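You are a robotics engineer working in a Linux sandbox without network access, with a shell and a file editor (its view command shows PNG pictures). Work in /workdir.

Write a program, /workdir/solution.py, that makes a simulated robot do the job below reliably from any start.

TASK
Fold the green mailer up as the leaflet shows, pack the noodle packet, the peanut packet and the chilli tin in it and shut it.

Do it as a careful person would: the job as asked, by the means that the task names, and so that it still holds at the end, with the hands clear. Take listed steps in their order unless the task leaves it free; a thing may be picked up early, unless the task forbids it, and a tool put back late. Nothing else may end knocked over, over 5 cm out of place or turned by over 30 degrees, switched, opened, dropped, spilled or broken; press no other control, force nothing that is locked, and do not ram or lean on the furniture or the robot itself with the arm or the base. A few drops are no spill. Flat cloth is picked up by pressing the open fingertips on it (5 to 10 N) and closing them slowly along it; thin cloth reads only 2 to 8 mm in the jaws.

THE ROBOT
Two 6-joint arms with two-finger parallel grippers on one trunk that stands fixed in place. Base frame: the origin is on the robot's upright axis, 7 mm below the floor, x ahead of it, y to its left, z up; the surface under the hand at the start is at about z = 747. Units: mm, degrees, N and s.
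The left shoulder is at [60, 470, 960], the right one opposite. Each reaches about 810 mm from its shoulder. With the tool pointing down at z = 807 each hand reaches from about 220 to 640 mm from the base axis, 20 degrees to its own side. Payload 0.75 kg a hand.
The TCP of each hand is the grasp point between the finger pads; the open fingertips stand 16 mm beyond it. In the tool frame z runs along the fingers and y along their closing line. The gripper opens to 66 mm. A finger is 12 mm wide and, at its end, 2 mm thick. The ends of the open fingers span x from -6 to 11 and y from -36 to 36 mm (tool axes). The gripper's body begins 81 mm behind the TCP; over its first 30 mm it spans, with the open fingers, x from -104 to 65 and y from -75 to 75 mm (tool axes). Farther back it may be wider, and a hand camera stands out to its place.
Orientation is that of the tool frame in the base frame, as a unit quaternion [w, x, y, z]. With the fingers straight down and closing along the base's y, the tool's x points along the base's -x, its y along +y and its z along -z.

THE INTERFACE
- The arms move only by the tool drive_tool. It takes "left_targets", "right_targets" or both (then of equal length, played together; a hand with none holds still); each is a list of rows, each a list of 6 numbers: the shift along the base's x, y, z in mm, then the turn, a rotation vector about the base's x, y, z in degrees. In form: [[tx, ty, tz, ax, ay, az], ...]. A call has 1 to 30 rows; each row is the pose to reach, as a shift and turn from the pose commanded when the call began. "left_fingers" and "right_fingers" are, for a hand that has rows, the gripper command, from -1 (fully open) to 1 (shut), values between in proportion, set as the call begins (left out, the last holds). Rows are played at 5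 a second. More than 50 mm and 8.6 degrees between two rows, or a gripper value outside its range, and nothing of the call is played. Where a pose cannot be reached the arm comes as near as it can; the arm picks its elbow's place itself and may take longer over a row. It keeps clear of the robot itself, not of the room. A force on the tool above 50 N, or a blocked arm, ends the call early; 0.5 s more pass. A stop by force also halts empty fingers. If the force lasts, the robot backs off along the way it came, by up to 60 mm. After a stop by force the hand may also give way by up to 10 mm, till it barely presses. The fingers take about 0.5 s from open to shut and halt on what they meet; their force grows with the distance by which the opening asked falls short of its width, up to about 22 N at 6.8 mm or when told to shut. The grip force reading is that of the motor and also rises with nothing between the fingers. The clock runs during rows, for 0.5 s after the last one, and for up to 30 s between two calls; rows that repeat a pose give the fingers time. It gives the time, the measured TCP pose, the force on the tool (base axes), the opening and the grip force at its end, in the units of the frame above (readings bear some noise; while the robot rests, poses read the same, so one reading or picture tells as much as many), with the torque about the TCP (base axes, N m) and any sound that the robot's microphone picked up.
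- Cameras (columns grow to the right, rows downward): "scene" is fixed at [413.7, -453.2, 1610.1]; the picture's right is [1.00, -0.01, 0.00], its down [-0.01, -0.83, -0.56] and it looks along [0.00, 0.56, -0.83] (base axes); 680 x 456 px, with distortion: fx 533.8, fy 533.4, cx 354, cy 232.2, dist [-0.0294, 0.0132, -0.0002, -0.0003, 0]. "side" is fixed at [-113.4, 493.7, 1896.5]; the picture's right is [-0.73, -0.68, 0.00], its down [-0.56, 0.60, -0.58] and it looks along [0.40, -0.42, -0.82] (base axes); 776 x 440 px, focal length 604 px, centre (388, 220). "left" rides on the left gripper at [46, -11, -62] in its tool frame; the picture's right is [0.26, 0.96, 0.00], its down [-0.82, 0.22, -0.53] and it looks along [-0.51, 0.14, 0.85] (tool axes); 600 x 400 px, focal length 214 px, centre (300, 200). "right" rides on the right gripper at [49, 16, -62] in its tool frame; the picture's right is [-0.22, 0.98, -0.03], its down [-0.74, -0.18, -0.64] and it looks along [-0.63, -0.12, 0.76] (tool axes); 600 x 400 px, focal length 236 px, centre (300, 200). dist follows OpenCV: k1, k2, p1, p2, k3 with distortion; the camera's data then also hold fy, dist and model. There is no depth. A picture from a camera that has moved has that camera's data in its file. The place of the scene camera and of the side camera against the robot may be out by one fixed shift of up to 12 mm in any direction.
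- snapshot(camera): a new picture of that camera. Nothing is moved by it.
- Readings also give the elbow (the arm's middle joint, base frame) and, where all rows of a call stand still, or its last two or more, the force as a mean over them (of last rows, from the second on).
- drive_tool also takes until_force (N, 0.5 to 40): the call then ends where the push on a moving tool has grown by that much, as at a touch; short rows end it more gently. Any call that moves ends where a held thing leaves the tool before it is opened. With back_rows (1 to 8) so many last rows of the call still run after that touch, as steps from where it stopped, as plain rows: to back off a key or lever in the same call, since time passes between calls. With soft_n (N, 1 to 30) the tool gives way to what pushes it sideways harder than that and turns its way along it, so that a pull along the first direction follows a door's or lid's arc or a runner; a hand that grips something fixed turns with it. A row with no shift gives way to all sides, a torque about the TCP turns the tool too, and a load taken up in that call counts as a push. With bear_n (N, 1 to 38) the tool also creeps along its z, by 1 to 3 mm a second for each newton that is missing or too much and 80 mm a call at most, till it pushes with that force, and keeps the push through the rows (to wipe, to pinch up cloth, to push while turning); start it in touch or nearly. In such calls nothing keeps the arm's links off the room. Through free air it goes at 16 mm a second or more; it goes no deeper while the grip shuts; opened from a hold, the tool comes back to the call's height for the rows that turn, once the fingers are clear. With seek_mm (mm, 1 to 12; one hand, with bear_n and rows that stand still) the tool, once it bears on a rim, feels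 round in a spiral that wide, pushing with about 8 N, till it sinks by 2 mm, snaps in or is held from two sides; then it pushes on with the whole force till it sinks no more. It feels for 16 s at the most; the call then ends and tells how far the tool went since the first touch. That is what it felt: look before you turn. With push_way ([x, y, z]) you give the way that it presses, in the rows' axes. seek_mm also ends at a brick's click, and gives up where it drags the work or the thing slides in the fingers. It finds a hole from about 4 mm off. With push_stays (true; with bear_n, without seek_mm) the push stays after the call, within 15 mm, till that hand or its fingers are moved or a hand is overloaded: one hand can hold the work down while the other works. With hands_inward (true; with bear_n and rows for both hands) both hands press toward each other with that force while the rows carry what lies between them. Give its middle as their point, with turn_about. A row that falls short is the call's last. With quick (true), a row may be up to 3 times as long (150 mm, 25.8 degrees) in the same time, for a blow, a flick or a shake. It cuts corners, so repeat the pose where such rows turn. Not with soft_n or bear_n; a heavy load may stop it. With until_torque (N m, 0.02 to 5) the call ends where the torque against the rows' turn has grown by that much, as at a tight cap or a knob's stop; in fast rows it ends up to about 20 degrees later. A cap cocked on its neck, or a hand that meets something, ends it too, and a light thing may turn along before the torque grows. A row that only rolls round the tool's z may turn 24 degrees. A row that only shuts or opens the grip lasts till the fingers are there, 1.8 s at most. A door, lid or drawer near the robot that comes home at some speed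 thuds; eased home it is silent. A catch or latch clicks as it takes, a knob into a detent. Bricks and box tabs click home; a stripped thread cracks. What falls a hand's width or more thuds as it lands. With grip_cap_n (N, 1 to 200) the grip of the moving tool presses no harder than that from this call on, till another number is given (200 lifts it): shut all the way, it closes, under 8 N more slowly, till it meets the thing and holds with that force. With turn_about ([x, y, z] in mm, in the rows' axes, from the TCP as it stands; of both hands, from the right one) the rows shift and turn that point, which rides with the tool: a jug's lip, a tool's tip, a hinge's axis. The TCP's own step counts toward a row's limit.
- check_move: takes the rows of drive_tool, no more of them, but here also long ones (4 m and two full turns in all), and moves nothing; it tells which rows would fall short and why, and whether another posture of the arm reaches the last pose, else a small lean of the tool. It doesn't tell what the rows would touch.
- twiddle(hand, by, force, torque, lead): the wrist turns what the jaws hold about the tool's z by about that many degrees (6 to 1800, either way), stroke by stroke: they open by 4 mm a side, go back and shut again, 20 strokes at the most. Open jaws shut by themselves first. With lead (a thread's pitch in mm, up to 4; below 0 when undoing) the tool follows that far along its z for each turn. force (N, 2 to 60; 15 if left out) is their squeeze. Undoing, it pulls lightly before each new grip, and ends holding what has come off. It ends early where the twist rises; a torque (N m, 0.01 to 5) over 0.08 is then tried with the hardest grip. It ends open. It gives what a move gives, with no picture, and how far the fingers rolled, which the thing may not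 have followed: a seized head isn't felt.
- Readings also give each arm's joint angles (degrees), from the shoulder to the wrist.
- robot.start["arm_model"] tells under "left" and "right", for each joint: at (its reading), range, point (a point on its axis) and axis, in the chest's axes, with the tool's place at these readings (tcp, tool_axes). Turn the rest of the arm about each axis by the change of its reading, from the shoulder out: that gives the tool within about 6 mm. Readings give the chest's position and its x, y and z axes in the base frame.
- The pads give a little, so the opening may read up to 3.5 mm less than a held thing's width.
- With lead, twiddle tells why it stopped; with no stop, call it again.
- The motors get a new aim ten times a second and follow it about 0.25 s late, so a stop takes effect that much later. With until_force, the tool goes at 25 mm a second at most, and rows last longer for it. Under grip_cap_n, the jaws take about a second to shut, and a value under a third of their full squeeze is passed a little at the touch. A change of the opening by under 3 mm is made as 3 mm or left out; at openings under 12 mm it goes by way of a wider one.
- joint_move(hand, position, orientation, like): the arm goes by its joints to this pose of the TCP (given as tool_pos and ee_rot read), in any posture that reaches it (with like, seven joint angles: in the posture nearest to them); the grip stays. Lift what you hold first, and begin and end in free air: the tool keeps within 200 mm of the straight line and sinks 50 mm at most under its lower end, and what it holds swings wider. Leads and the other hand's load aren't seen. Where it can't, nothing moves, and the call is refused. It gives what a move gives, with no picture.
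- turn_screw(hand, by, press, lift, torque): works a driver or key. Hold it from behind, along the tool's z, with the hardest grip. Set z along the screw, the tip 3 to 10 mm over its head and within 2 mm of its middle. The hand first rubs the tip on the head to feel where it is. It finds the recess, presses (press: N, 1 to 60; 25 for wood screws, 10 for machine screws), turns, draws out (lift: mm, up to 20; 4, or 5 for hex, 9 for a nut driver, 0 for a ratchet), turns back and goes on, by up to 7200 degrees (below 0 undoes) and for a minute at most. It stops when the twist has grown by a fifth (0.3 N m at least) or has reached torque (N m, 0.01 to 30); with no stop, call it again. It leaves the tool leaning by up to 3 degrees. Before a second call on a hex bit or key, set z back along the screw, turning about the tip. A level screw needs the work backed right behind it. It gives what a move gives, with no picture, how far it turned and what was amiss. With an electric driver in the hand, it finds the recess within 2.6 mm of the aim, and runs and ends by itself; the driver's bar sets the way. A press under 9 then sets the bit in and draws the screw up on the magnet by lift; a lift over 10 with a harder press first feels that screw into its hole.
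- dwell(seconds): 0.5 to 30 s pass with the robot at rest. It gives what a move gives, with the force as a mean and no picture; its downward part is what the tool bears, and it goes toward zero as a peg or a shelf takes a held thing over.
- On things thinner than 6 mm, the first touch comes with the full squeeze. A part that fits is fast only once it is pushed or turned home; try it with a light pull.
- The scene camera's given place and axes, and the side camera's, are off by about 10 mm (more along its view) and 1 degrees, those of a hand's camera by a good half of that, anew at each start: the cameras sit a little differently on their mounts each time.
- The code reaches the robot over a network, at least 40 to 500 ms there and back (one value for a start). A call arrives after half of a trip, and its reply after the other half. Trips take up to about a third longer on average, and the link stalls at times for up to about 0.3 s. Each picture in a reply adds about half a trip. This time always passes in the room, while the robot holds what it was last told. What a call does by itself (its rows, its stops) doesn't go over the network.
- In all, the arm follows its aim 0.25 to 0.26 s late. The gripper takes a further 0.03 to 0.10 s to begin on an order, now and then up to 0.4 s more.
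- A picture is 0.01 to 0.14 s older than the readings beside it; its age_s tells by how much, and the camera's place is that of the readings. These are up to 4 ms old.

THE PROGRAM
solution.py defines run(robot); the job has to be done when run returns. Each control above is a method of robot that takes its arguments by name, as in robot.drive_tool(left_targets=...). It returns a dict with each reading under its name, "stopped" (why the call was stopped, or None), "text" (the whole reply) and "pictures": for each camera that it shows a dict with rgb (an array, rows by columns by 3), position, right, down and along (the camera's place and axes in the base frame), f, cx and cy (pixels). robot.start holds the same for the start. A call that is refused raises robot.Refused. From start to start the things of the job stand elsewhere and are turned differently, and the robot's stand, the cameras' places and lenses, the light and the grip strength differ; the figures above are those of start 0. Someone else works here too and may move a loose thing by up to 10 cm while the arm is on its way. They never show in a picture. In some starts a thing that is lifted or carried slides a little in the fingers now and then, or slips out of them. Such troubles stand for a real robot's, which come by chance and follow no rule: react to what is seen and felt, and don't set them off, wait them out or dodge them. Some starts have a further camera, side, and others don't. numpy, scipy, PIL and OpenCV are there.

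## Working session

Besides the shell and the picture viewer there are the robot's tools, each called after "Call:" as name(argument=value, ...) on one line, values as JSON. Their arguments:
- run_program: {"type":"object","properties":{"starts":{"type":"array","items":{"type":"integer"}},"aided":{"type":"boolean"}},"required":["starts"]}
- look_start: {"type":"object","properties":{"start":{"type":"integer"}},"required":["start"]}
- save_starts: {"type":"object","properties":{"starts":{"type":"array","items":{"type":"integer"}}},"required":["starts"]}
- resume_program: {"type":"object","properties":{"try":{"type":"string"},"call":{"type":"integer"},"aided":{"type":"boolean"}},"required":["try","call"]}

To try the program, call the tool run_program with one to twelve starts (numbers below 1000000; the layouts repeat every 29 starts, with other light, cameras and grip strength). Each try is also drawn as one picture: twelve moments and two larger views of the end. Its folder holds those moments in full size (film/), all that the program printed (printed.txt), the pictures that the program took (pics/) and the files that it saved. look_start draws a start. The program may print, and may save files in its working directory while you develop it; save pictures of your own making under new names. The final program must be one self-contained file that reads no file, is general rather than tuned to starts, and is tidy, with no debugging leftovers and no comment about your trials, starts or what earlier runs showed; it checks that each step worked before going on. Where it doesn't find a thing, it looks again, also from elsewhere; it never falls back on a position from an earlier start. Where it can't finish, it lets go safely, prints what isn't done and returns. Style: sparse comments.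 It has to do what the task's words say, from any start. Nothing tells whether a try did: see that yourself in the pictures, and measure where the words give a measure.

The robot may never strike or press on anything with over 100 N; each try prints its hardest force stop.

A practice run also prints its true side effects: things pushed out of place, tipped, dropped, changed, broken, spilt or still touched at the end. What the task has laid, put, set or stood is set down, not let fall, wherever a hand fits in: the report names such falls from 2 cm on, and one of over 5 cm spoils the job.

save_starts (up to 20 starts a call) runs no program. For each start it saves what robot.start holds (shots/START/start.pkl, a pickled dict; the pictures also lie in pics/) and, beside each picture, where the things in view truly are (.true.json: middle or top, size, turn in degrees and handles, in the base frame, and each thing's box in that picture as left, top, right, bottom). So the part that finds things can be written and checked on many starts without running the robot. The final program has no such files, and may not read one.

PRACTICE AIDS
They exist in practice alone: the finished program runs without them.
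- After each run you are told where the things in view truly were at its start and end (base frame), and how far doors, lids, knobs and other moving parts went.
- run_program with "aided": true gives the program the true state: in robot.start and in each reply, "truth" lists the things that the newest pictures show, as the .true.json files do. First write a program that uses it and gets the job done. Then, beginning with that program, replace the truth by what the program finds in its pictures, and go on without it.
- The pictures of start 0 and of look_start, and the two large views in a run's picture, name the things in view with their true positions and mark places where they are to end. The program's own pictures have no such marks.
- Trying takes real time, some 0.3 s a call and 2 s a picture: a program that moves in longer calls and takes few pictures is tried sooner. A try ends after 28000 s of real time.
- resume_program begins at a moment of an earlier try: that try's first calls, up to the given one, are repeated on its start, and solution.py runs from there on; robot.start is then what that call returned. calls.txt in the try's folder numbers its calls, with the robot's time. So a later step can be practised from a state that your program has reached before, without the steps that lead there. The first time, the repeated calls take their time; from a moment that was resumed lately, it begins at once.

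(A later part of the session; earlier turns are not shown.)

```bash
cd /workdir && wc -l src/* && cat src/1_arms.py
```

```text
  330 src/1_arms.py
  143 src/2_model.py
  319 src/3_sight.py
  339 src/4_moves.py
  263 src/5_cell.py
  497 src/6_job.py
 1891 total
"""Folds the green mailer, packs the three goods in it and shuts it.

Units are mm, degrees and N. The mailer's frame has its origin in the middle of the base panel,
u toward the lid and v to the left. A hand's pose is that of its shut fingertips.
"""
import re
from collections import namedtuple
from contextlib import suppress
from itertools import product

import cv2
import numpy as np
from scipy.signal import fftconvolve
from scipy.spatial import cKDTree
from scipy.spatial.distance import cdist
from scipy.spatial.transform import Rotation

X, Y, Z = np.eye(3)
U, V = X, Y
SIGN = {"left": 1, "right": -1}
OTHER = {"left": "right", "right": "left"}
Pose = namedtuple("Pose", "p R push", defaults=(np.zeros(6),))


class Stuck(Exception):
    """A step cannot go on."""


def sin(deg):
    return np.sin(np.radians(deg))


def cos(deg):
    return np.cos(np.radians(deg))


def atan2(y, x):
    return np.degrees(np.arctan2(y, x))


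def norm(v):
    return np.linalg.norm(v, axis=-1)


def unit(v):
    return v / (norm(v)[..., None] + 1e-12)


def rot(axis, deg):
    x, y, z = axis
    K = np.array([[0, -z, y], [z, 0, -x], [-y, x, 0]], float)
    a = np.radians(deg)[..., None, None]
    return np.eye(3) + np.sin(a) * K + (1 - np.cos(a)) * (K @ K)


def turned(R, v):
    return (R @ np.asarray(v)[..., None])[..., 0]


def expm(deg):
    return rot(unit(deg), norm(deg))


def logm(R):
    return Rotation.from_matrix(R).as_rotvec(degrees=True)


def ori(azimuth, tilt, roll):
    """Fingers tilted from straight down toward an azimuth; at roll 0 they close on a level line."""
    return rot(Z, azimuth) @ rot(Y, -tilt) @ rot(Z, roll) @ np.diag([-1.0, 1, -1])


def touch(point, R, finger=0, force=(0, 0, 0)):
    """The pose in which the fingertip that is `finger` mm along the closing line pushes on a point."""
    lever = R[:, 1] * finger
    return Pose(np.asarray(point, float) - lever, R, np.r_[force, np.cross(lever, force)])


def between(a, b, step, turn):
    w = logm(b.R @ a.R.T)
    n = int(max(1, np.ceil(norm(b.p - a.p) / step), np.ceil(norm(w) / turn)))
    return [Pose(a.p + (b.p - a.p) * k, expm(w * k) @ a.R, a.push + (b.push - a.push) * k)
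            for k in np.arange(1, n + 1) / n]


# ---------------------------------------------------------------- arms

JOINTS = [0, 1, 3, 4, 5, 6]
TIP = np.array([3.5, 0.0, 15.5])
STIFFNESS = np.radians([70e3, 175e3, 240e3, 60e3, 135e3, 14e3])
FRICTION = np.array([0.26, 0.66, 0.42, 0.2, 0.15, 0.35])
SAG = np.array([[0, 3.6, 0, 0, 0, 0], [0, 1.45, 1.8, 0, 0, 0], [0, 0.9, 0.9, 2.6, 1.9, 0], [0, 0, 0, 0, 0, -1.8]])

# Balls (x, y, z, radius) about the TCP that cover a finger and the rest of the hand.
FINGER = np.array([(3.5, 1, 11, 5), (3.5, 2, 1, 8), (-2, 5, -12, 9), (9, 5, -12, 9), (-6, 10, -28, 12),
                   (13, 10, -28, 12), (-9, 15, -46, 16), (16, 15, -46, 16), (-7, 20, -65, 18), (14, 20, -65, 18)])
PALM = np.array([(x, y, -88, 19) for x in (-9, 22) for y in range(-60, 61, 30)]
                + [(-92, 0, -108, 24), (-92, 0, -130, 24), (-70, 0, -108, 24), (-50, 0, -128, 26)]
                + [(0, 0, z, 38) for z in (-130, -165, -200)])


class Chain:
    """The kinematics of one arm; every method takes arrays of postures or poses too."""

    def __init__(self, start, side):
        model = start["arm_model"][side]
        origin = np.array(start["chest position"])
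        self.at = np.array(model["at"])[JOINTS]
        self.low, self.high = np.array(model["range"])[JOINTS].T
        self.points = np.array(model["point"])[JOINTS] + origin
        self.axes = unit(np.array(model["axis"])[JOINTS])
        self.tcp = np.array(model["tcp"]) + origin
        self.R = Rotation.from_matrix(np.array(model["tool_axes"]).T).as_matrix()
        tcp, self.level, points, axes = self.fk(np.array([0, 0, 90.0, 0, 0, 0]))
        self.shoulder = points[1]
        self.upper, self.fore = points[2] - points[1], points[4] - points[2]
        self.length = norm(self.upper) + norm(self.fore)
        self.hand = (tcp - points[4]) @ self.level
        self.signs = np.sign(axes[range(6), [2, 1, 1, 0, 1, 0]])

    def fk(self, q):
        """The TCP's place and axes, and a point on each joint's axis and its direction."""
        R, t = np.broadcast_to(np.eye(3), q.shape[:-1] + (3, 3)), np.zeros(3)
        points, axes = [], []
        for j, (point, axis) in enumerate(zip(self.points, self.axes)):
            points.append(R @ point + t)
            axes.append(R @ axis)
            R = R @ rot(axis, q[..., j] - self.at[j])
            t = points[-1] - R @ point
        return R @ self.tcp + t, R @ self.R, np.stack(points, -2), np.stack(axes, -2)

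    def ik(self, p, R):
        """Both postures of the wrist, along the first axis."""
        w = p - R @ self.hand - self.shoulder
        a, b, c = norm(self.upper), norm(self.fore), norm(w)
        yaw, rise = atan2(w[..., 1], w[..., 0]), np.arcsin(w[..., 2] / c)
        upper = rise + np.arccos(np.clip((a * a + c * c - b * b) / (2 * a * c), -1, 1))
        fore = rise - np.arccos(np.clip((b * b + c * c - a * a) / (2 * b * c), -1, 1))
        lift = atan2(self.upper[2], self.upper[0]) - np.degrees(upper)
        pitch = atan2(self.fore[2], self.fore[0]) - np.degrees(fore)
        M = np.swapaxes(rot(Z, yaw) @ rot(Y, pitch), -1, -2) @ R @ self.level.T
        bend = np.degrees(np.arccos(np.clip(M[..., 0, 0], -1, 1)))
        return self.signs * np.array([
            np.stack([yaw, lift, 90 + pitch - lift, atan2(s * M[..., 1, 0], -s * M[..., 2, 0]), s * bend,
                      atan2(s * M[..., 0, 1], s * M[..., 0, 2])], -1) for s in (1, -1)])


class Arm:
    """One arm with its joint offsets, sag, friction and give."""

    def __init__(self, start, side):
        self.side = side
        self.chain = Chain(start, side)
        self.offset = np.zeros(6)
        self.carried = np.zeros((0, 4))
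        self.read(start)
        self.rest()
        p, R = self.chain.fk(self.q)[:2]
        self.lens = (np.array(start["pictures"][side]["position"]) - p) @ R

    def read(self, reply):
        rounded = np.array(reply[self.side + "_joint angles"])[JOINTS]
        p, _, points, axes = self.chain.fk(rounded)
        J = np.radians(np.cross(axes, p - points)).T
        self.q = rounded + J.T @ np.linalg.solve(J @ J.T + np.eye(3), reply[self.side + "_tool_pos"] - p)
        self.width = reply[self.side + "_width"]

    def rest(self):
        self.q_aim, self.q_cmd = self.q, self.q - self.sag(self.q)
        self.lead, self.push = np.zeros(6), np.zeros(6)

    def pinches(self):
        return 0.5 < self.width < 25

    def sag(self, q):
        p, R, points, axes = self.chain.fk(q)
        links = [points[2] - points[1], points[4] - points[2], p - points[4], 100 * R[:, 0]]
        return np.sum(np.cross(links, -1e-3 * Z) @ axes.T * SAG, 0)

    def give(self, q, push):
        p, R, points, axes = self.chain.fk(q)
        return (np.cross(axes, p + R @ TIP - points) @ push[:3] + axes @ push[3:]) / STIFFNESS

    def digs(self, q, way):
        """Whether the drag on a fingertip that slides along the table wedges it against the table."""
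        p, R, points, axes = self.chain.fk(q)
        lever = np.cross(axes, p + R @ TIP - points)
        return lever[:, 2] / STIFFNESS @ lever @ (way - 0.02 * Z) > 0

    def load(self):
        """The force with which the hand pushes, from how far its joints trail their aims."""
        p, R, points, axes = self.chain.fk(self.q)
        lever = np.cross(axes, p + R @ TIP - points) / (STIFFNESS * FRICTION)[:, None]
        trail = self.q_aim + self.give(self.q_aim, self.push) - self.q
        return np.linalg.lstsq(lever, trail / FRICTION, rcond=None)[0]

    def tip_at(self, q):
        p, R = self.chain.fk(q + self.offset)[:2]
        return Pose(p + R @ TIP, R)

    def pose(self):
        return self.tip_at(self.q)

    def aim(self):
        return self.tip_at(self.q_aim)._replace(push=self.push)

    def postures(self, p, R):
        return self.chain.ik(p - R @ TIP, R) - self.offset

    def ease(self, p, R):
        """For each posture of the wrist, the joint path through the poses and its room to the joints' limits."""
        q = np.unwrap(self.postures(p, R), period=360, axis=-2)
        room = np.minimum(q - self.chain.low, self.chain.high - q).min(-2)
        rolls = np.maximum(room[..., [3, 5]].min(-1), (12 - 1.5 * np.abs(q[..., 4]).min(-1)).clip(-10))
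        reach = self.chain.length - norm(p - R @ (TIP + self.chain.hand) - self.chain.shoulder).max(-1)
        return q, np.minimum(np.minimum(rolls, reach / 2), room[..., [0, 1, 2, 4]].min(-1))

    def solve(self, pose, near):
        """The posture for a pose; at gimbal lock or a joint's limit the hand's direction gives way a little."""
        q, stiff, rest = near, np.full(6, 0.05), near
        for _ in range(6):
            p, R, points, axes = self.chain.fk(q + self.offset)
            tip, inside = p + R @ TIP, q.clip(self.chain.low + 1.5, self.chain.high - 1.5)
            stiff, rest = np.where(q == inside, stiff, 30), np.where(q == inside, rest, inside)
            J = np.vstack([np.radians(np.cross(axes, tip - points)).T, axes.T, np.diag(stiff)])
            error = np.r_[pose.p - tip, logm(pose.R @ R.T), stiff * (rest - q)]
            q = q + np.linalg.lstsq(J, error, rcond=None)[0].clip(-15, 15)
        if norm(error[:6]) > 9:
            raise Stuck(f"the {self.side} hand does not reach {np.round(pose.p)}")
        return q

    def follow(self, poses):
        """The joint path through the poses that goes on from the present posture."""
        path = [(self.q_aim, self.push)]
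        for pose in poses:
            path.append((self.solve(pose, path[-1][0]), pose.push))
        return path[1:]

    def commands(self, path):
        """Motor aims that lead each joint by its friction and hold it up against its sag."""
        out, lead = [], self.lead
        at = self.q_aim + self.give(self.q_aim, self.push) if self.push.any() else self.q
        for q, push in path:
            free = q + self.give(q, push)
            moves = np.abs(free - at) > 0.04
            lead, at = np.where(moves, np.sign(free - at), lead), np.where(moves, free, at)
            out.append((q, free - self.sag(q) + lead * FRICTION, lead, push))
        return out

    def balls(self, q, width=None):
        """Middles and radii of balls that cover the fingers, the hand, its load and the arm."""
        p, R, points, _ = self.chain.fk(q + self.offset)
        finger = FINGER + [0, (self.width if width is None else width) / 2, 0, 0]
        hand = np.vstack([finger, finger * [1, -1, 1, 1], PALM, [*self.lens - 8 * Z, 25], self.carried])
        shares = np.linspace(0, 0.84, 6)[:, None]
        links = [points[..., [a], :] * (1 - shares) + points[..., [b], :] * shares for a, b in ((2, 4), (2, 1))]
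        middles = [p[..., None, :] + hand[:, :3] @ np.swapaxes(R, -1, -2), links[0], links[1][..., 1:4, :]]
        return np.concatenate(middles, -2), np.r_[hand[:, 3], np.full(9, 48.0)]


class Body:
    """Drives both arms along joint paths."""

    def __init__(self, robot):
        self.robot = robot
        self.arms = {side: Arm(robot.start, side) for side in SIGN}
        self.clicks = 0

    def take(self, reply):
        self.clicks += str(reply.get("heard")).count("click")
        for arm in self.arms.values():
            arm.read(reply)
        return reply

    def swing(self, side, q, push=np.zeros(6)):
        """Goes to a posture on a straight line in joint space."""
        arm = self.arms[side]
        state = arm.commands([(q, push)])[0]
        p, R = arm.chain.fk(state[1])[:2]
        try:
            reply = self.take(self.robot.joint_move(
                hand=side, position=p.tolist(), like=np.insert(state[1], 2, 0).tolist(),
                orientation=np.roll(Rotation.from_matrix(R).as_quat(), 1).tolist()))
        except self.robot.Refused:
            return self.play({side: [(k, push) for k in np.linspace(arm.q_aim, q, int(norm(q - arm.q_aim) / 4) + 2)]})
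        if reply["stopped"]:
            for arm in self.arms.values():
                arm.rest()
            raise Stuck(f"the {side} arm met something")
        arm.q_aim, arm.q_cmd, arm.lead, arm.push = state

    def commanded(self, side, q=None):
        arm = self.arms[side]
        return Pose(*arm.chain.fk(arm.q_cmd if q is None else q)[:2])

    def rows(self, paths):
        count = max(map(len, paths.values()))
        plans = {s: self.arms[s].commands(path + path[-1:] * (count - len(path))) for s, path in paths.items()}
        rows, last = [], {s: self.commanded(s) for s in plans}
        for i in range(count):
            poses = {s: self.commanded(s, plans[s][i][1]) for s in plans}
            parts = {s: between(last[s], poses[s], 48, 8.4) for s in plans}
            for k in range(max(map(len, parts.values()))):
                rows.append({s: (part[min(k, len(part) - 1)], plans[s][i]) for s, part in parts.items()})
            last = poses
        return rows

    def play(self, paths, widths=None, cap=None):
        """Plays joint paths, a row a point; the jaws go to `widths` with at most the force `cap`."""
        rows = self.rows(paths)
        still = {s: (self.commanded(s), (arm.q_aim, arm.q_cmd, arm.lead, arm.push)) for s, arm in self.arms.items()}
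        args = {s + "_fingers": float(np.clip(1 - w / 33, -1, 1)) for s, w in (widths or {}).items()}
        if args:
            args["grip_cap_n"] = cap or 200
        while rows:
            for s in rows[0]:
                start = self.commanded(s)
                args[s + "_targets"] = [np.r_[row[s][0].p - start.p, logm(row[s][0].R @ start.R.T)].tolist()
                                        for row in rows[:30]]
            reply = self.take(self.robot.drive_tool(**args))
            stopped = reply["stopped"] or "".join(reply[key] for key in reply if "out of reach" in key)
            played = int(re.findall(r"\d+|$", stopped)[0] or 1) if stopped else 30
            for s, (_, state) in rows[:played][-1].items():
                arm = self.arms[s]
                arm.q_aim, arm.q_cmd, arm.lead, arm.push = state
            for s in self.arms if reply["stopped"] else rows[0] if stopped else ():
                self.arms[s].rest()
            if stopped and "left the tool" not in stopped:
                raise Stuck(stopped)
            rows, args = [{**still, **row} for row in rows[played:] or rows[-1:]] if stopped else rows[played:], {}
```

```bash
cd /workdir && cat src/4_moves.py
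```

```text
# ---------------------------------------------------------------- hand movements, in the mailer's frame

# Poses, the jaws' opening and force limit, the longest step, and the opening below which the card has slipped off.
Move = namedtuple("Move", "poses width cap step least", defaults=(None, None, 30, 0))


def crease_moment(angle, rest=0):
    """What a wall resists with; near flat, its ears bear on the side panels too."""
    return 5.07 * np.clip(angle - rest, 0, 0.38 * angle + 9) + 19 * max(0, angle - 140)


def press_down(u, v, R, width):
    return [Move([touch((u, v, 5.5 + up), R) for up in (25, 12, 3, 3, 0)], width)]


def pinch_wall(side):
    s = SIGN[side]
    R = rot(V, -44) @ ori(-90 * s, 0, 90 * s)
    return [Move([touch((-35, 100 * s, 105), R), touch((-35, 90 * s, 85), R), touch((2, 90 * s, 45), R)], 30),
            Move([touch((2, 90 * s, 45), R)] * 4, 0)]


def pinch_lid(angle):
    def jaws(v):
        R = rot(V, 90 - angle)
        return touch(HALF_U * U + R @ [0, v, 105], R @ ori(90, 72, 0))
    return [Move([jaws(-165), jaws(-165), jaws(-70)], 44), Move([jaws(-70)] * 5, 0, 12, least=0.8)]


def pinch_wing(angle):
    def jaws(d, angle=angle + 3):
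        return touch((187, -82 - d * cos(angle), d * sin(angle)), ori(90, 58, -90))
    return [Move([jaws(85), jaws(85), jaws(45), jaws(26, 32)], 22, step=12), Move([jaws(26, 32)] * 5, 0, least=0.8)]


def release(side, grip):
    out = grip.p - 62 * grip.R[:, 2]
    return Move([touch(p, grip.R) for p in (grip.p, grip.p, out + 8 * Z, out + 25 * Z + 30 * SIGN[side] * V)], 28)


def free_edge(name, u, v, roll):
    """Poses with the outer fingertip against the cut edge of a panel, by the panel's angle."""
    _, pivot, way, _ = PANELS[name]

    def edge(angle, inward=0, down=0, out=2, up=0, tilt=7):
        point = pivot + rot(np.cross(way, Z), angle) @ ((u, v, 0) - pivot) + out * way + up * Z
        return touch(point, ori(atan2(-way[1], -way[0]), tilt, roll), 33 * np.sign(roll), -inward * way - down * Z)
    return edge


def prise(edge, force, lift):
    """Sets a fingertip on the table, closes it softly against the edge and lifts that by friction."""
    return [
        Move([edge(0, out=4, up=up) for up in (40, 15, 8, 2.5)] + [edge(0, 0, down, 4) for down in (1, 3)], 66),
        Move([edge(0, 3, down) for down in (3, 2, 1, 1, 3, 6, 13, 22, 22, 22, 22, 22, 13, 5, 3, 2, 1)]
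             + [edge(angle, 3) for angle in (0, 1, 2, 3, 3)], 22, 2),
        Move([edge(3, out=4)] * 3 + [edge(0, 0, down, 4) for down in (0, 1, 3)], 66),
        Move([edge(0, 3, down) for down in (3, 2, 1, 1, 3, 6, 6)], 22, 2, least=30),
        Move([edge(0, force + 1, down) for down in (4, 3, 2, 1)]
             + [edge(angle, force + 1) for angle in (0, 1, 2, 4)] + lift, 22, force, least=26)]


def fork(angle, r, v, rest=None, force=(0, 0, 0), up=0):
    """The lower finger lies under the lid or the back wall, r from the wall's crease."""
    wall = rot(-V, angle)
    point = HALF_U * U + wall @ [r, v, up - np.interp(angle, (0, 8, 85, 150), (0.3, 8, 4, 7))]
    R = ori(*(np.interp(angle, (10, 85, 115, 135, 155), k)
              for k in ((82, 95, 97, 98, 99), (60, 68, 68, 62, 48), (-90, -15, 12, 17, 20))))
    if rest is not None:
        force = wall[:, 2] * crease_moment(angle, rest) / r
    return touch(point, R, -33, force)


def prise_wing():
    edge = free_edge("right wing", 187, -136.1, -90)
    lift = [edge(a, 3, up=min(0.6 * a, 12)) for a in (*range(6, 34, 3), 33, 33, 33)]
    return prise(edge, 2, lift) + [Move([edge(28, up=6), edge(20, out=12, up=10), edge(20, out=12, up=50)], 66)]


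def fork_lid(now, top):
    """Swings lid and back wall up; while they lie flat, the way under them leads through the prised-up wing."""
    def on_arc(angle, rest):
        return fork(angle, *(np.interp(angle, (0, 90, 135), k) for k in ((90, 80, 57), (-76, -68, -54))), rest)

    if now < 8:
        entry = [Move([fork(0, 100, -175, up=25), fork(0, 100, -150, up=10)], 66, step=12),
                 Move([fork(0, 97, -120, up=7), fork(0, 90, -76, up=5)], step=5)]
    else:
        entry = [Move([fork(now - 4, 86, -170, up=max(0, 20 - now)), fork(now - 4, 86, -73, up=max(0, 15 - now))], 66, step=20)]
    rest = 0.6 * (top - 16)
    return entry + [
        Move([on_arc(a, now) for a in [*np.arange(now + 6, top - 14, 6.5), *np.repeat((top - 12, top - 5, top), (3, 3, 14))]]),
        Move([on_arc(a, rest) for a in np.linspace(top - 8, rest - 5, 9)] + [fork(rest - 5, 82, -170)])]


def raise_front(now):
    edge = free_edge("front", -119.4, 30, 90)

    def rim(angle):
        R = ori(0, np.interp(angle, (36, 60, 78), (17.4, 19, 16)), 90)
        depth = np.interp(angle, (36, 50, 60, 70), (0, 4, 10, 17))
        return touch(rot(V, angle) @ [-WALL, 30, -1.6] - HALF_U * U + depth * R[:, 2], R, 31, 5 * U)

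    def face(angle, share=1.0, up=0, r=45):
        wall, R = rot(V, angle), ori(0, np.interp(angle, (75, 140), (16, 24)), 90)
        return touch(wall @ [-r, 30, -2] - HALF_U * U + up * Z, R, 17, wall[:, 2] * share * crease_moment(angle) / r)

    lift = [edge(a, 5, tilt=7 + 0.4 * max(0, a - 10)) for a in (6, 8, 10, 12, 15, 18, 21, 24, 28, 32, 36)]
    if now < 20:
        now, entry = 66, prise(edge, 4, lift) + [Move([rim(a) for a in np.linspace(40, 64, 6)])]
    else:
        entry = [Move([face(now - 16, 0, up, np.interp(now, (20, 70), (72, 45))) for up in (50, 50, 0)], 34)]
    return entry + [
        Move([face(a) for a in [*np.arange(now + 8, 147, 6.5)] + [150] * 16], 34),
        Move([face(a, a / 80 - 1) for a in np.linspace(144, 80, 9)] + [face(76, 0), face(76, 0, 50)])]


def fold_ear(side, end, wall, now, top=140):
    """Sweeps an ear inward; `end` is 1 at the back wall and -1 at the front wall."""
    s = SIGN[side]

    def ear(angle):
        inward, lean = 38 * sin(angle) - 5 * cos(angle), wall + np.interp(angle, (20, 110), (0, 6))
        azimuth, roll = (np.interp(angle, (30, 100), k) for k in (((92, 68), (-8, 0)) if end > 0 else ((94, 90), (8, 12))))
        return touch((end * (HALF_U + 14 * cos(lean) - inward * sin(lean)), s * (90 + 38 * cos(angle) + 5 * sin(angle)),
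                      max(9, 14 * sin(lean) + inward * cos(lean))), ori(-s * azimuth, 47, s * roll))

    def beside(pose):
        return touch((pose.p[0], 165 * s, pose.p[2] + 10), pose.R)

    now = min(now, -12 if end > 0 else -24)
    first = ear(now - 15)
    behind = touch(first.p + 14 * end * U, first.R)
    near = beside(behind) if end > 0 else touch(behind.p + 70 * Z, first.R)
    return [Move([near, behind, first], 0, step=22),
            Move([ear(a) for a in [*np.arange(now, top, 10)] + [top] * 12]),
            Move([ear(a) for a in range(top - 15, 40, -15)] + [beside(ear(45))])]


def nip_ear(side, end, wall, _):
    """Pinches an ear flat against its wall, so that it comes to rest square, and sets that wall upright."""
    def jaws(v, inward, angle=np.clip(wall, 72, 88)):
        R = rot(V, (90 - angle) * end)
        return touch(end * HALF_U * U + R @ [-end * inward, SIGN[side] * v, 45], R @ ori(-90 * SIGN[side], 72, 0))
    return [Move([jaws(150, 6), jaws(74, 6)], 40, step=15),
            Move([jaws(74, k) for k in (5, 4, 3, 2, 2, 2, 2, 2)] + [jaws(74, 2, 88)] * 3, 0, 14, least=2.5),
            Move([jaws(74, 5, 86), jaws(74, 9, 84), jaws(150, 9, 84)], 48)]


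def pinch_ears():
    """Pinches the ends of both right ears and pulls them down, which keeps the front and back walls upright."""
    def jaws(z):
        return touch((9, -90, z), side_hand("right", -2, 28))
    return [Move([jaws(85), jaws(25), jaws(14)], 36), Move([jaws(14)] * 6 + [jaws(10), jaws(5)], 0, least=0.8)]


def side_hand(side, tilt, lean):
    return rot(V, -lean) @ ori(-90 * SIGN[side], tilt, 90 * SIGN[side])


def tip_up(side, grip):
    """Poses in which a hand that pinches its side of the mailer tips the other side off the table."""
    edge = SIGN[side] * HALF_V * V
    return [touch(edge + R @ (grip.p - edge), R @ grip.R, 0, -14 * Z) for R in rot(-SIGN[side] * U, np.linspace(0, 15, 6))]


def inner_wall(outer, bend, r, out):
    """(v, z) of a point outside the inner wall, which is bent by `bend` against the outer one."""
    return sum(length * np.array([cos(a), sin(a)]) for length, a in (
        (HALF_V, 0), (WALL, outer), (6.9, outer + bend / 2), (r, outer + bend), (out, outer + bend - 90)))


def roll_over(side, bends, lean, r=42, down=0):
    """One finger backs the outer wall while the other leads the inner wall round."""
    poses = []
    for bend in bends + bends[-1:] * 2:
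        v, z = inner_wall(90, bend, r, 1.6)
        width, tilt = min(66, np.hypot(94.9 - v, z + r - WALL)), min(52, atan2(z + r - WALL, 94.9 - v))
        poses.append(touch((0, SIGN[side] * v, z), side_hand(side, tilt, lean), -SIGN[side] * width / 2, -down * Z))
    return Move(poses, width, step=12)


def behind_side(side, width, *stages):
    return Move([touch(np.r_[0, inner_wall(outer, bend, r, 2.5) * [SIGN[side], 1]], side_hand(side, tilt, 15),
                       -SIGN[side] * width / 2) for outer, bend, r, tilt in stages], width, step=15)


def under_side(side):
    return [behind_side(side, 0, (35, 0, 125, 35), (15, 0, 90, 48)), behind_side(side, 0, (20, 0, 48, 50))]


def raise_side(side):
    return [behind_side(side, 30, (28, 8, 42, 50), (55, 14, 42, 52)),
            behind_side(side, 66, (65, 16, 42, 52), (80, 20, 42, 52), (90, 25, 42, 52)), roll_over(side, [45, 65, 80], 15)]


def raise_bent_side(side):
    last = roll_over(side, [65, 80], 15)
    p, R, _ = last.poses[0]
    return [Move([touch(p + (0, SIGN[side] * v, z), R) for v, z in ((85, 30), (85, 30), (60, 0))], 66, step=15), last]


def astride(side, down=0, tilt=-2, z=27):
    return touch((-3, 90.5 * SIGN[side], z), side_hand(side, tilt, 24), 0, -down * Z)


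def finish_roll(side):
    return [roll_over(side, [100], 20), roll_over(side, [115], 26),
            *[roll_over(side, [bend], 27, 41, 2) for bend in (135, 150, 163)]]


def squeeze_side(side):
    """Pinches the rolled wall and draws it up a little, so that its foot rides over the floor."""
    return [Move([astride(side, z=20)] * 2, 23), Move([astride(side, z=z) for z in (20, 20, 20, 23, 26, 29, 29, 29)], 0)]


def seat_tabs(side):
    """Presses the pinched wall down, tilted so that the inner fingertip bears."""
    return [Move([astride(side, down, -7) for down in downs])
            for downs in (np.repeat((4, 8, 12, 16), 3), [20] * 6, [25] * 6, [30] * 6)]


def press_top(side):
    over = astride(side, z=86)
    return [Move([astride(side)] * 3 + [over], 26), Move([over] * 3, 0),
            Move([astride(side, z=70)] + [astride(side, down, z=66) for down in (0, 4, 8, 12, 16, 16, 16, 8, 0)] + [over], step=8),
            Move([over] * 3, 26)]


def regrip(side):
    return [Move([astride(side)] * 3, 26, step=15), Move([astride(side)] * 4, 0)]


def poised(grasp):
    """Where a hand waits before a grasp, with the thing in its camera's sight."""
    return grasp.p + turned(grasp.R, [22, 0, -80])


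def pick_up(grasp, width):
    first, near, above = (touch(p, grasp.R) for p in (poised(grasp), grasp.p + 22 * Z, grasp.p + 75 * Z))
    return [Move([first, near], width + 14), Move([grasp], step=6),
            Move([grasp] * 8, 0, 5, least=width - 14), Move([above], step=15, least=width - 14)]


def set_down(place, width=44):
    above = touch(np.r_[place.p[:2] - 25 * place.R[:2, 2], 118], place.R)
    return [Move([above], least=20), Move([above, place], step=10, least=20), Move([place] * 3, width + 10), Move([above], step=20)]


def nip_wing(side, lid):
    """Sweeps a wing inward, which draws the lid forward a little, and pinches it flat against the lid."""
    s = SIGN[side]

    def jaws(v, inward, z=129, azimuth=0, force=(0, 0, 0)):
        return touch((HALF_U + 2.2 - inward, s * v, z), ori(-s * (90 + azimuth), 75, 0), 0, force)

    def wing(angle, share=1):
        inward = 39 * sin(angle) - 5 * cos(angle) + np.interp(angle, (0, 30, 60, 100), (0, 15, 13, 2)) + 50 * sin(lid)
        force = share * crease_moment(max(angle, 0)) / 70 * np.array([-cos(angle), -s * sin(angle), 0])
        return jaws(82 + 39 * cos(angle) + 5 * sin(angle), inward, 114, np.interp(angle, (0, 50), (12, 0)), force)

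    return [Move([jaws(165, -25, 122, 12)] * 2 + [wing(a) for a in (-25, *range(-10, 121, 10), 125, 125, 125)], 0, step=15),
            Move([wing(100, 0.3), wing(70, 0), jaws(130, 34), jaws(130, 10)], step=15),
            Move([jaws(130, 10)] * 2 + [jaws(55, 10)], 40, step=12),
            Move([jaws(55, k) for k in (8, 6, 4, 2, 2, 2, 2, 2, 2, 2)], 0),
            Move([jaws(55, 6), jaws(55, 12), jaws(140, 12)], 44)]


def on_tuck(lid, tuck, point):
    """A point given from the tuck's crease (outward, left, toward its end), and the tuck's axes."""
    R = rot(-V, lid + tuck)
    return [HALF_U, 0, WALL] + rot(-V, lid) @ Z * LID + R @ point, R


def fold_tuck(lid, now, top=116):
    """Pinches the tuck from the side, sets the lid upright by it and bends it forward."""
    def jaws(angle, v=-52, d=40, lid=None):
        point, R = on_tuck(min(4, angle / 10) - 1 if lid is None else lid, angle, [0, v, d])
        return touch(point, R @ ori(90, 72, -180))

    rest, upright = 0.61 * (top - 15), np.arange(lid, -14, -6) if lid > 8 else []
    return [Move([jaws(now, -130, 45, lid), jaws(now, lid=lid)], 40), Move([jaws(now, lid=k) for k in (lid, lid, lid, *upright)], 0),
            Move([jaws(a) for a in [*np.arange(now, top, 7)] + [top] * 4 + [*np.arange(top - 7, rest, -7)]]),
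            Move([jaws(rest), jaws(rest), jaws(rest, -150, 60)], 30)]


def shut_lid(lid, tuck):
    """The front finger holds the tuck bent in while the rear one swings the lid down."""
    def front(lid, angle, gap=0, width=58):
        return touch(on_tuck(lid, angle, [1.6 + gap, 0, 40])[0], rot(V, 16) @ ori(90, 18, 0), width / 2)

    def rear(lid, tilt=None, down=0):
        R = rot(-V, lid - 28 if tilt is None else tilt) @ ori(90, np.interp(lid, (12, 50), (18, 0)), 0)
        return touch([HALF_U, 0, WALL] + rot(-V, lid) @ [1.6, 0, 75], R, -21, -down * Z)

    return [Move([front(lid, tuck, 35), front(lid, tuck, 15)], 58),
            Move([front(*k) for k in ((lid, tuck), (5 + lid / 2, 76), (10, 92), (12, 105), (12, 114))], step=10),
            Move([front(12, 115, width=42)] * 3, 42),
            Move([rear(a) for a in (20, 30, 40, 50, 58, 68)], step=10),
            Move([rear(70, 25), rear(76, 10), rear(84, 0)], step=8),
            *press_lid()[1:]]


def press_lid():
    def above(up, down=0):
        return touch((-18, 0, WALL + CARD / 2 + up), ori(90, 0, 0), -21, -down * Z)
    return [Move([above(110), above(10)], 42, step=10),
            Move([above(0, down) for down in (0, 4, 8, 12, 12, 12)], step=6), Move([above(10), above(100)], step=15)]


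HOLD_BASE = press_down(-19, 66, ori(-79, 38, 0), 60)
HOLD_ASIDE = press_down(-20, 146, ori(-86, 40, 0), 62)
HOLD_OUTER = press_down(18, 114, ori(-86, 40, 0), 40)
HOLD_EARS = pinch_ears()
HOLD_RIM = [Move([touch((28, 91 + up, WALL + CARD / 2 + up), ori(-90, 56, 90)) for up in (40, 15, 4, 0, 0)], 0)]

# The tin and the peanuts go side by side on the floor, and the noodles across both.
GOODS = [TIN, PEANUTS, NOODLES]
BERTHS = {TIN.name: touch((5, -38, 15), rot(U, -14) @ ori(0, 24, 180)), PEANUTS.name: touch((6, 27, 12), ori(0, 24, 180)),
          NOODLES.name: touch((4, -4, 33), rot(V, -16) @ ori(-90, 16, 0))}


class Fold(namedtuple("Fold", "name side moves grip expected least")):
    """A crease, the hand and moves that fold it, the other hand's hold, and the angles it should and must keep."""

    def tasks(self, mailer):
        return [(self.side, self.moves(mailer)), (OTHER[self.side], self.grip)]


WALLS = [Fold("right wing", "right", lambda m: prise_wing(), HOLD_BASE, 24, 15),
         Fold("back", "right", lambda m: fork_lid(m["back"], 90), HOLD_BASE, 44, 34),
         Fold("back", "right", lambda m: fork_lid(m["back"], 155), HOLD_ASIDE, 80, 70),
         Fold("front", "right", lambda m: raise_front(m["front"]), HOLD_OUTER, 85, 72)]
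EARS = [Fold(f"{side} {wall} ear", side, lambda m, f=moves, s=side, w=wall, e=end: f(s, e, m[w], m[f"{s} {w} ear"]), grip, *angles)
        for side, grip in (("right", HOLD_OUTER), ("left", HOLD_EARS))
        for moves, *angles in ((fold_ear, 72, 45), (nip_ear, 90, 78)) for wall, end in (("back", 1), ("front", -1))]
FLAPS = [Fold("left wing", "left", lambda m: nip_wing("left", m["lid"]), pinch_wall("right"), 90, 65),
         Fold("tuck", "right", lambda m: fold_tuck(m["lid"], m["tuck"]), pinch_wall("left"), 59, 40),
         Fold("right wing", "right", lambda m: nip_wing("right", m["lid"]), pinch_wall("left"), 90, 65)]
```

```bash
cd /workdir && cat src/5_cell.py
```

```text
# ---------------------------------------------------------------- looking and getting about

def key_poses(moves):
    """A few poses that stand for the moves, as arrays."""
    kept = moves[0].poses[:1]
    for move in moves:
        for pose in move.poses:
            if norm(pose.p - kept[-1].p) + 2 * norm(logm(pose.R.T @ kept[-1].R)) > (4 if pose is move.poses[-1] else 24):
                kept += between(kept[-1], pose, 60, 16)
    return Pose(np.array([pose.p for pose in kept]), np.array([pose.R for pose in kept]))


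class Cell(Body):
    """The robot with what it has seen on the table."""

    def __init__(self, robot):
        super().__init__(robot)
        self.cameras = {name: Camera(self.arms.get(name)) for name in robot.start["pictures"]}
        self.first = {name: View(self.cameras[name], data) for name, data in robot.start["pictures"].items()}
        self.fixed = [name for name in self.cameras if name not in self.arms]
        self.mailer = None
        self.table = None
        self.blocks = {"platform": PLATFORM, "mast": MAST}
        self.margin = 45
        self.rng = np.random.default_rng(0)

    def snapshot(self, name):
        return self.robot.snapshot(camera=name)["pictures"][name]

    def view(self, name):
        view = View(self.cameras[name], self.snapshot(name))
        for arm in self.arms.values():
            if arm.side != name:
                view.hide(*arm.balls(arm.q))
        return view

    def gauge(self, side):
        """A function of postures that gives the arm's balls and their gaps to table, other arm, card and things."""
        arm, other, card = self.arms[side], self.arms[OTHER[side]], self.mailer.cloud()
        raised, (others, sizes) = cKDTree(card[card[:, 2] > self.mailer["z"] + 6]), other.balls(other.q)

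        def gaps(q, width=None):
            middles, radii = arm.balls(q, width)
            distances = [np.minimum(middles[..., 2] - self.mailer["z"] - CLUTTER, -SPACE.distance(middles)),
                         (cdist(middles.reshape(-1, 3), others) - sizes).min(1).reshape(middles.shape[:-1]),
                         raised.query(middles, distance_upper_bound=120)[0].clip(0, 120) - CARD]
            return middles, np.stack(distances + [b.distance(middles) for b in self.blocks.values()], -1) - radii[:, None]
        return gaps

    def waypoint(self, arm, ends):
        """A random posture: one of the ends drawn back, or a scattered mix of both."""
        if self.rng.random() < 0.4:
            q = ends[self.rng.integers(2)]
            p, R, _ = arm.tip_at(q)
            away = self.rng.random(3) ** 2 @ [250 * Z, -120 * R[:, 2], 150 * SIGN[arm.side] * Y]
            q = min(arm.postures(p + away, R), key=lambda near: norm(near - q))
        else:
            shares = self.rng.uniform(-0.5, 1.5, 2).clip(0, 1).repeat(3)
            q = ends[0] + shares * (ends[1] - ends[0]) + self.rng.normal(size=6) * self.rng.uniform(3, 35)
        q = q.clip(arm.chain.low + 8, arm.chain.high - 8)
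        x, y, z = arm.chain.fk(q)[0]
        return q if 120 < x < 720 and abs(y) < 580 and z < 1200 and q[2] < 160 else self.waypoint(arm, ends)

    def route(self, side, goal, direct=True):
        """Postures that lead to the goal clear of everything; near either end its own gaps are enough."""
        arm, gaps = self.arms[side], self.gauge(side)
        ends = [gaps(q) for q in (arm.q, goal)]

        def advance(a, b):
            q = np.linspace(a, b, int(np.abs(b - a) @ [0.5, 0.5, 0.4, 0.2, 0.2, 0.1]) + 3)
            middles, gap = gaps(q)
            need = np.min([g - 4 + 0.2 * norm(middles - m)[..., None] for m, g in ends], 0)
            free = (gap >= np.minimum(need, self.margin)).all((1, 2))
            return b if free.all() else q[int(0.7 * free.argmin())]

        def shortened(path):
            if len(path) == 1:
                return []
            k = next(k for k in range(len(path) - 1, 0, -1) if k == 1 or advance(path[0], path[k]) is path[k])
            return [path[k]] + shortened(path[k:])

        if direct and advance(arm.q, goal) is goal:
            return [goal]
        trees, found = ([[arm.q]], [[goal]]), []
        for i in range(600):
            target, paths = self.waypoint(arm, (arm.q, goal)), {}
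            for k in (i % 2, 1 - i % 2):
                paths[k] = min(trees[k], key=lambda path: norm(path[-1] - target))
                reached, target = target, advance(paths[k][-1], target)
                if norm(target - paths[k][-1]) > 3:
                    trees[k].append(paths[k] + [target])
            if reached is target:
                path = paths[0] + [target] + paths[1][::-1]
                found.append(shortened(path) if direct else path[1:2] + shortened(path[1:]))
            if found and i > 40:
                return min(found, key=lambda path: np.sum(norm(np.diff([arm.q] + path, axis=0)) + 40))
        raise Stuck(f"the {side} arm has no free way")

    def travel(self, side, goal, tries=3):
        arm = self.arms[side]
        try:
            stops = self.route(side, goal, tries == 3)
            while stops:
                tips = arm.chain.fk(np.linspace(arm.q_aim, stops[0], 9))[0]
                if norm(tips - np.linspace(tips[0], tips[-1], 9)).max() > 130 or tips[:, 2].min() < tips[::8, 2].min() - 25:
                    stops.insert(0, (arm.q_aim + stops[0]) / 2)
                else:
                    self.swing(side, stops.pop(0))
        except Stuck:
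            if tries == 1:
                raise
            self.travel(side, goal, tries - 1)

    def park(self, side):
        q = self.arms[side].postures(np.array([340, 440 * SIGN[side], 960]), ori(0, 0, 0))
        q = q[np.abs(q[:, 3]).argmin()]
        if norm(q - self.arms[side].q) > 5:
            self.travel(side, q)

    def viewpoints(self, side, target, heights, slant, aside=(14, 14), count=900):
        """Free postures in which a hand's camera has the target in the part of its picture beside the fingers."""
        arm, view = self.arms[side], self.first[side]
        tip = arm.tip_at(view.q)
        at = target + np.c_[self.rng.uniform(-slant, slant, (count, 2)), np.ones(count)] * self.rng.uniform(*heights, (count, 1))
        along = unit(target - at)
        right = unit(np.cross(self.rng.normal(size=(count, 3)), along))
        R = np.stack([right, np.cross(along, right), along], 2) @ rot(X, -self.rng.uniform(*aside, count)) @ view.R.T @ tip.R
        q, room = arm.ease((at + R @ tip.R.T @ (tip.p - view.p))[:, None], R[:, None])
        q = q[(room > 12) & (R[:, 2, 2] < -0.35), 0]
        middles, gaps = self.gauge(side)(q)
        p, R = arm.chain.fk(q)[:2]
        lens = (p + R @ arm.lens)[:, None]
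        behind_arm = np.sum(unit(middles[:, -9:] - lens) * unit(target - lens), 2).max(1) > cos(55)
        return q[(gaps.min((1, 2)) > self.margin) & ~behind_arm]

    def telling_postures(self, side, count):
        """The postures whose pictures of the blank tell most about an arm's joint offsets."""
        arm, view = self.arms[side], self.first[side]
        middle = self.mailer.to_base(touch((50, 20 * SIGN[side], 0), np.eye(3))).p
        postures = self.viewpoints(side, middle, (140, 300), 0.8)
        p, R, points, axes = arm.chain.fk(postures + arm.offset)
        lens, own = (p + R @ arm.lens)[:, None], np.swapaxes(R, 1, 2)
        blank = np.broadcast_to(self.mailer.twists()[:4], (len(p), 4, 6))
        T = np.concatenate([twist(axes, points), slide(own), twist(own, lens), blank], 1)
        blur = (norm(lens - middle)[..., None] / 220) ** 1.5
        J = np.concatenate([T[..., :3] / 0.003, (T[..., 3:] + np.cross(T[..., :3], lens)) / blur], 2)
        gains, known, chosen = J @ np.swapaxes(J, 1, 2), np.diag(np.r_[view.camera.spread, 9, 9, 9, 2] ** -2.0), []
        for _ in range(min(count, len(p))):
            worth = np.linalg.slogdet(known + gains)[1]
            worth[chosen] = -np.inf
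            chosen.append(worth.argmax())
            known = known + gains[chosen[-1]]
        return list(postures[chosen])

    def first_sight(self, views):
        """Finds the blank, the leaflet and the board, and corrects the cameras roughly."""
        fixed = [view for view in views if not view.camera.arm]
        self.mailer = find_blank(fixed, TABLE) or find_blank(views, TABLE) or self.mailer
        if not self.mailer:
            raise Stuck("the mailer is not in sight")
        frames = self.mailer.frames()
        for view in views:
            def cover(offset):
                view.camera.fix[:6] = offset
                view.place()
                return view.cover(*frames)
            if view.camera.arm:
                cover(climb(cover, view.camera.fix[:6].copy(), [0, 0, 0, 4, 4, 4], 3))
        self.adjust(views, (20, 12, 8, 5, 3, 3))

    def adjust(self, views, reaches):
        spread = np.r_[30, 30, 8, 5, np.zeros(len(STATE) - 4)]
        agree = fit(views, self.mailer, spread, reaches, self.cameras.values())[0]
        wide = [view for view in views if view.p[2] > self.mailer["z"] + 300]
        for name, find in (("leaflet", find_leaflet), ("board", find_board)):
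            block = find(wide, self.mailer["z"] - CARD / 2)
            if block:
                self.blocks[name] = block
        return agree

    def calibrate(self):
        """Learns the errors of arms and cameras from pictures of the flat blank."""
        views = list(self.first.values())
        self.first_sight(views)
        self.park("left")
        for _ in range(3):
            for side in ("right", "left"):
                arm, postures = self.arms[side], self.telling_postures(side, 8)
                while postures:
                    postures.sort(key=lambda q: norm(q - arm.q))
                    self.travel(side, postures.pop(0))
                    views.append(self.view(side))
                self.park(side)
            before = self.mailer.cloud()
            last = self.look()
            if norm(self.mailer.cloud() - before).max() < 4:
                break
            views = last
        if np.median(self.adjust(views + last, (30, 20, 12, 8, 5, 3, 3))) < 60 or not {"leaflet", "board"} <= set(self.blocks):
            raise Stuck("the cameras do not show the table well enough")
        self.seek(GOODS, GOODS)
        self.survey()

    def survey(self):
        """Notes how near the table surely comes, from the board on it and the blank, which may jut over its edge."""
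        board, y = self.blocks["board"], np.arange(-900, 901, 30)
        corners = oblong(*2 * board.half[:2]) @ board.R[:2, :2].T + board.middle[:2]
        lying = np.vstack([self.mailer.cloud()[:, :2] + (30, 0), corners - (10, 0)])
        self.table = y, (lying[:, :1] + 0.1 * np.abs(lying[:, 1:] - y)).min(0)
        self.margin = 22

    def overhang(self, points):
        return np.interp(points[..., 1], *self.table) - points[..., 0]

    def step_back(self, side):
        """Takes a hand to where it sees the mailer well and hides little of it."""
        arm, middle = self.arms[side], self.mailer.state[:3] + 50 * Z
        postures = self.viewpoints(side, middle, (220, 320), 1.1)
        balls, cost = arm.balls(postures)[0] - middle, norm(postures - arm.q)
        for name in self.fixed:
            cost += 2 * (220 - norm(np.cross(balls, unit(self.first[name].p - middle))).min(1)).clip(0)
        self.travel(side, postures[cost.argmin()]) if len(postures) else self.park(side)

    def look(self, *creases):
        """Finds the mailer again, and measures the named creases and the walls that still spring."""
        high = [side for side, arm in self.arms.items() if arm.pose().p[2] > self.mailer["z"] + 150]
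        views = [self.view(name) for name in self.fixed + high]
        seen, share, doubt = locate(views, self.mailer, creases)
        if doubt > 1 or share < 0.75:
            views += [self.view(side) for side in SIGN if side not in high]
            seen, share, _ = locate(views, self.mailer, creases)
        for enough in (0.72, 0.62, 0.55):
            if share < enough:
                seen, share = max((seen, share), locate(views, self.mailer, creases, self.rng)[:2], key=lambda k: k[1])
        if share < 0.5:
            raise Stuck("the mailer does not look as it should")
        self.mailer.state[:] = seen.state
        return views

    def spot(self, view, good, middle, reach, least):
        """Looks for a good on the table, the board and the mailer's floor, and notes where it is."""
        grid = np.insert(level_grid(middle[:2] - reach, middle[:2] + reach, 2), 2, self.mailer["z"] - CARD / 2, 2)
        grid[..., 2] += THICK + BOARD * (self.blocks["board"].distance(grid) < 0) + CARD * self.mailer.holds(grid)
        block, score = find_good(view, good, grid, 2)
        if score > least:
            self.blocks[good.name] = block

    def seek(self, needed, goods):
        """Looks for the goods with the left hand's camera, from above the board and on toward the mailer."""
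        known = [self.blocks.pop(good.name, None) for good in goods]
        board = self.blocks["board"]
        ends = board.half[:2].max() * board.R[:, board.half[:2].argmax()] / 2
        targets = [board.middle + k for k in (0, ends, -ends, (self.mailer.state[:3] - board.middle) / 2)]
        for target in [(known[0] or board).middle, *targets, self.mailer.state[:3]] * 2:
            postures = self.viewpoints("left", target, (210, 290), 0.45, (0, 18))[:25]
            if len(postures):
                self.travel("left", postures[norm(postures - self.arms["left"].q).argmin()])
                view = self.view("left")
                for good in goods:
                    self.spot(view, good, target, 280, 0.8)
            if all(good.name in self.blocks for good in needed):
                return
        raise Stuck(f"the {next(good.name for good in needed if good.name not in self.blocks)} is not in sight")
```

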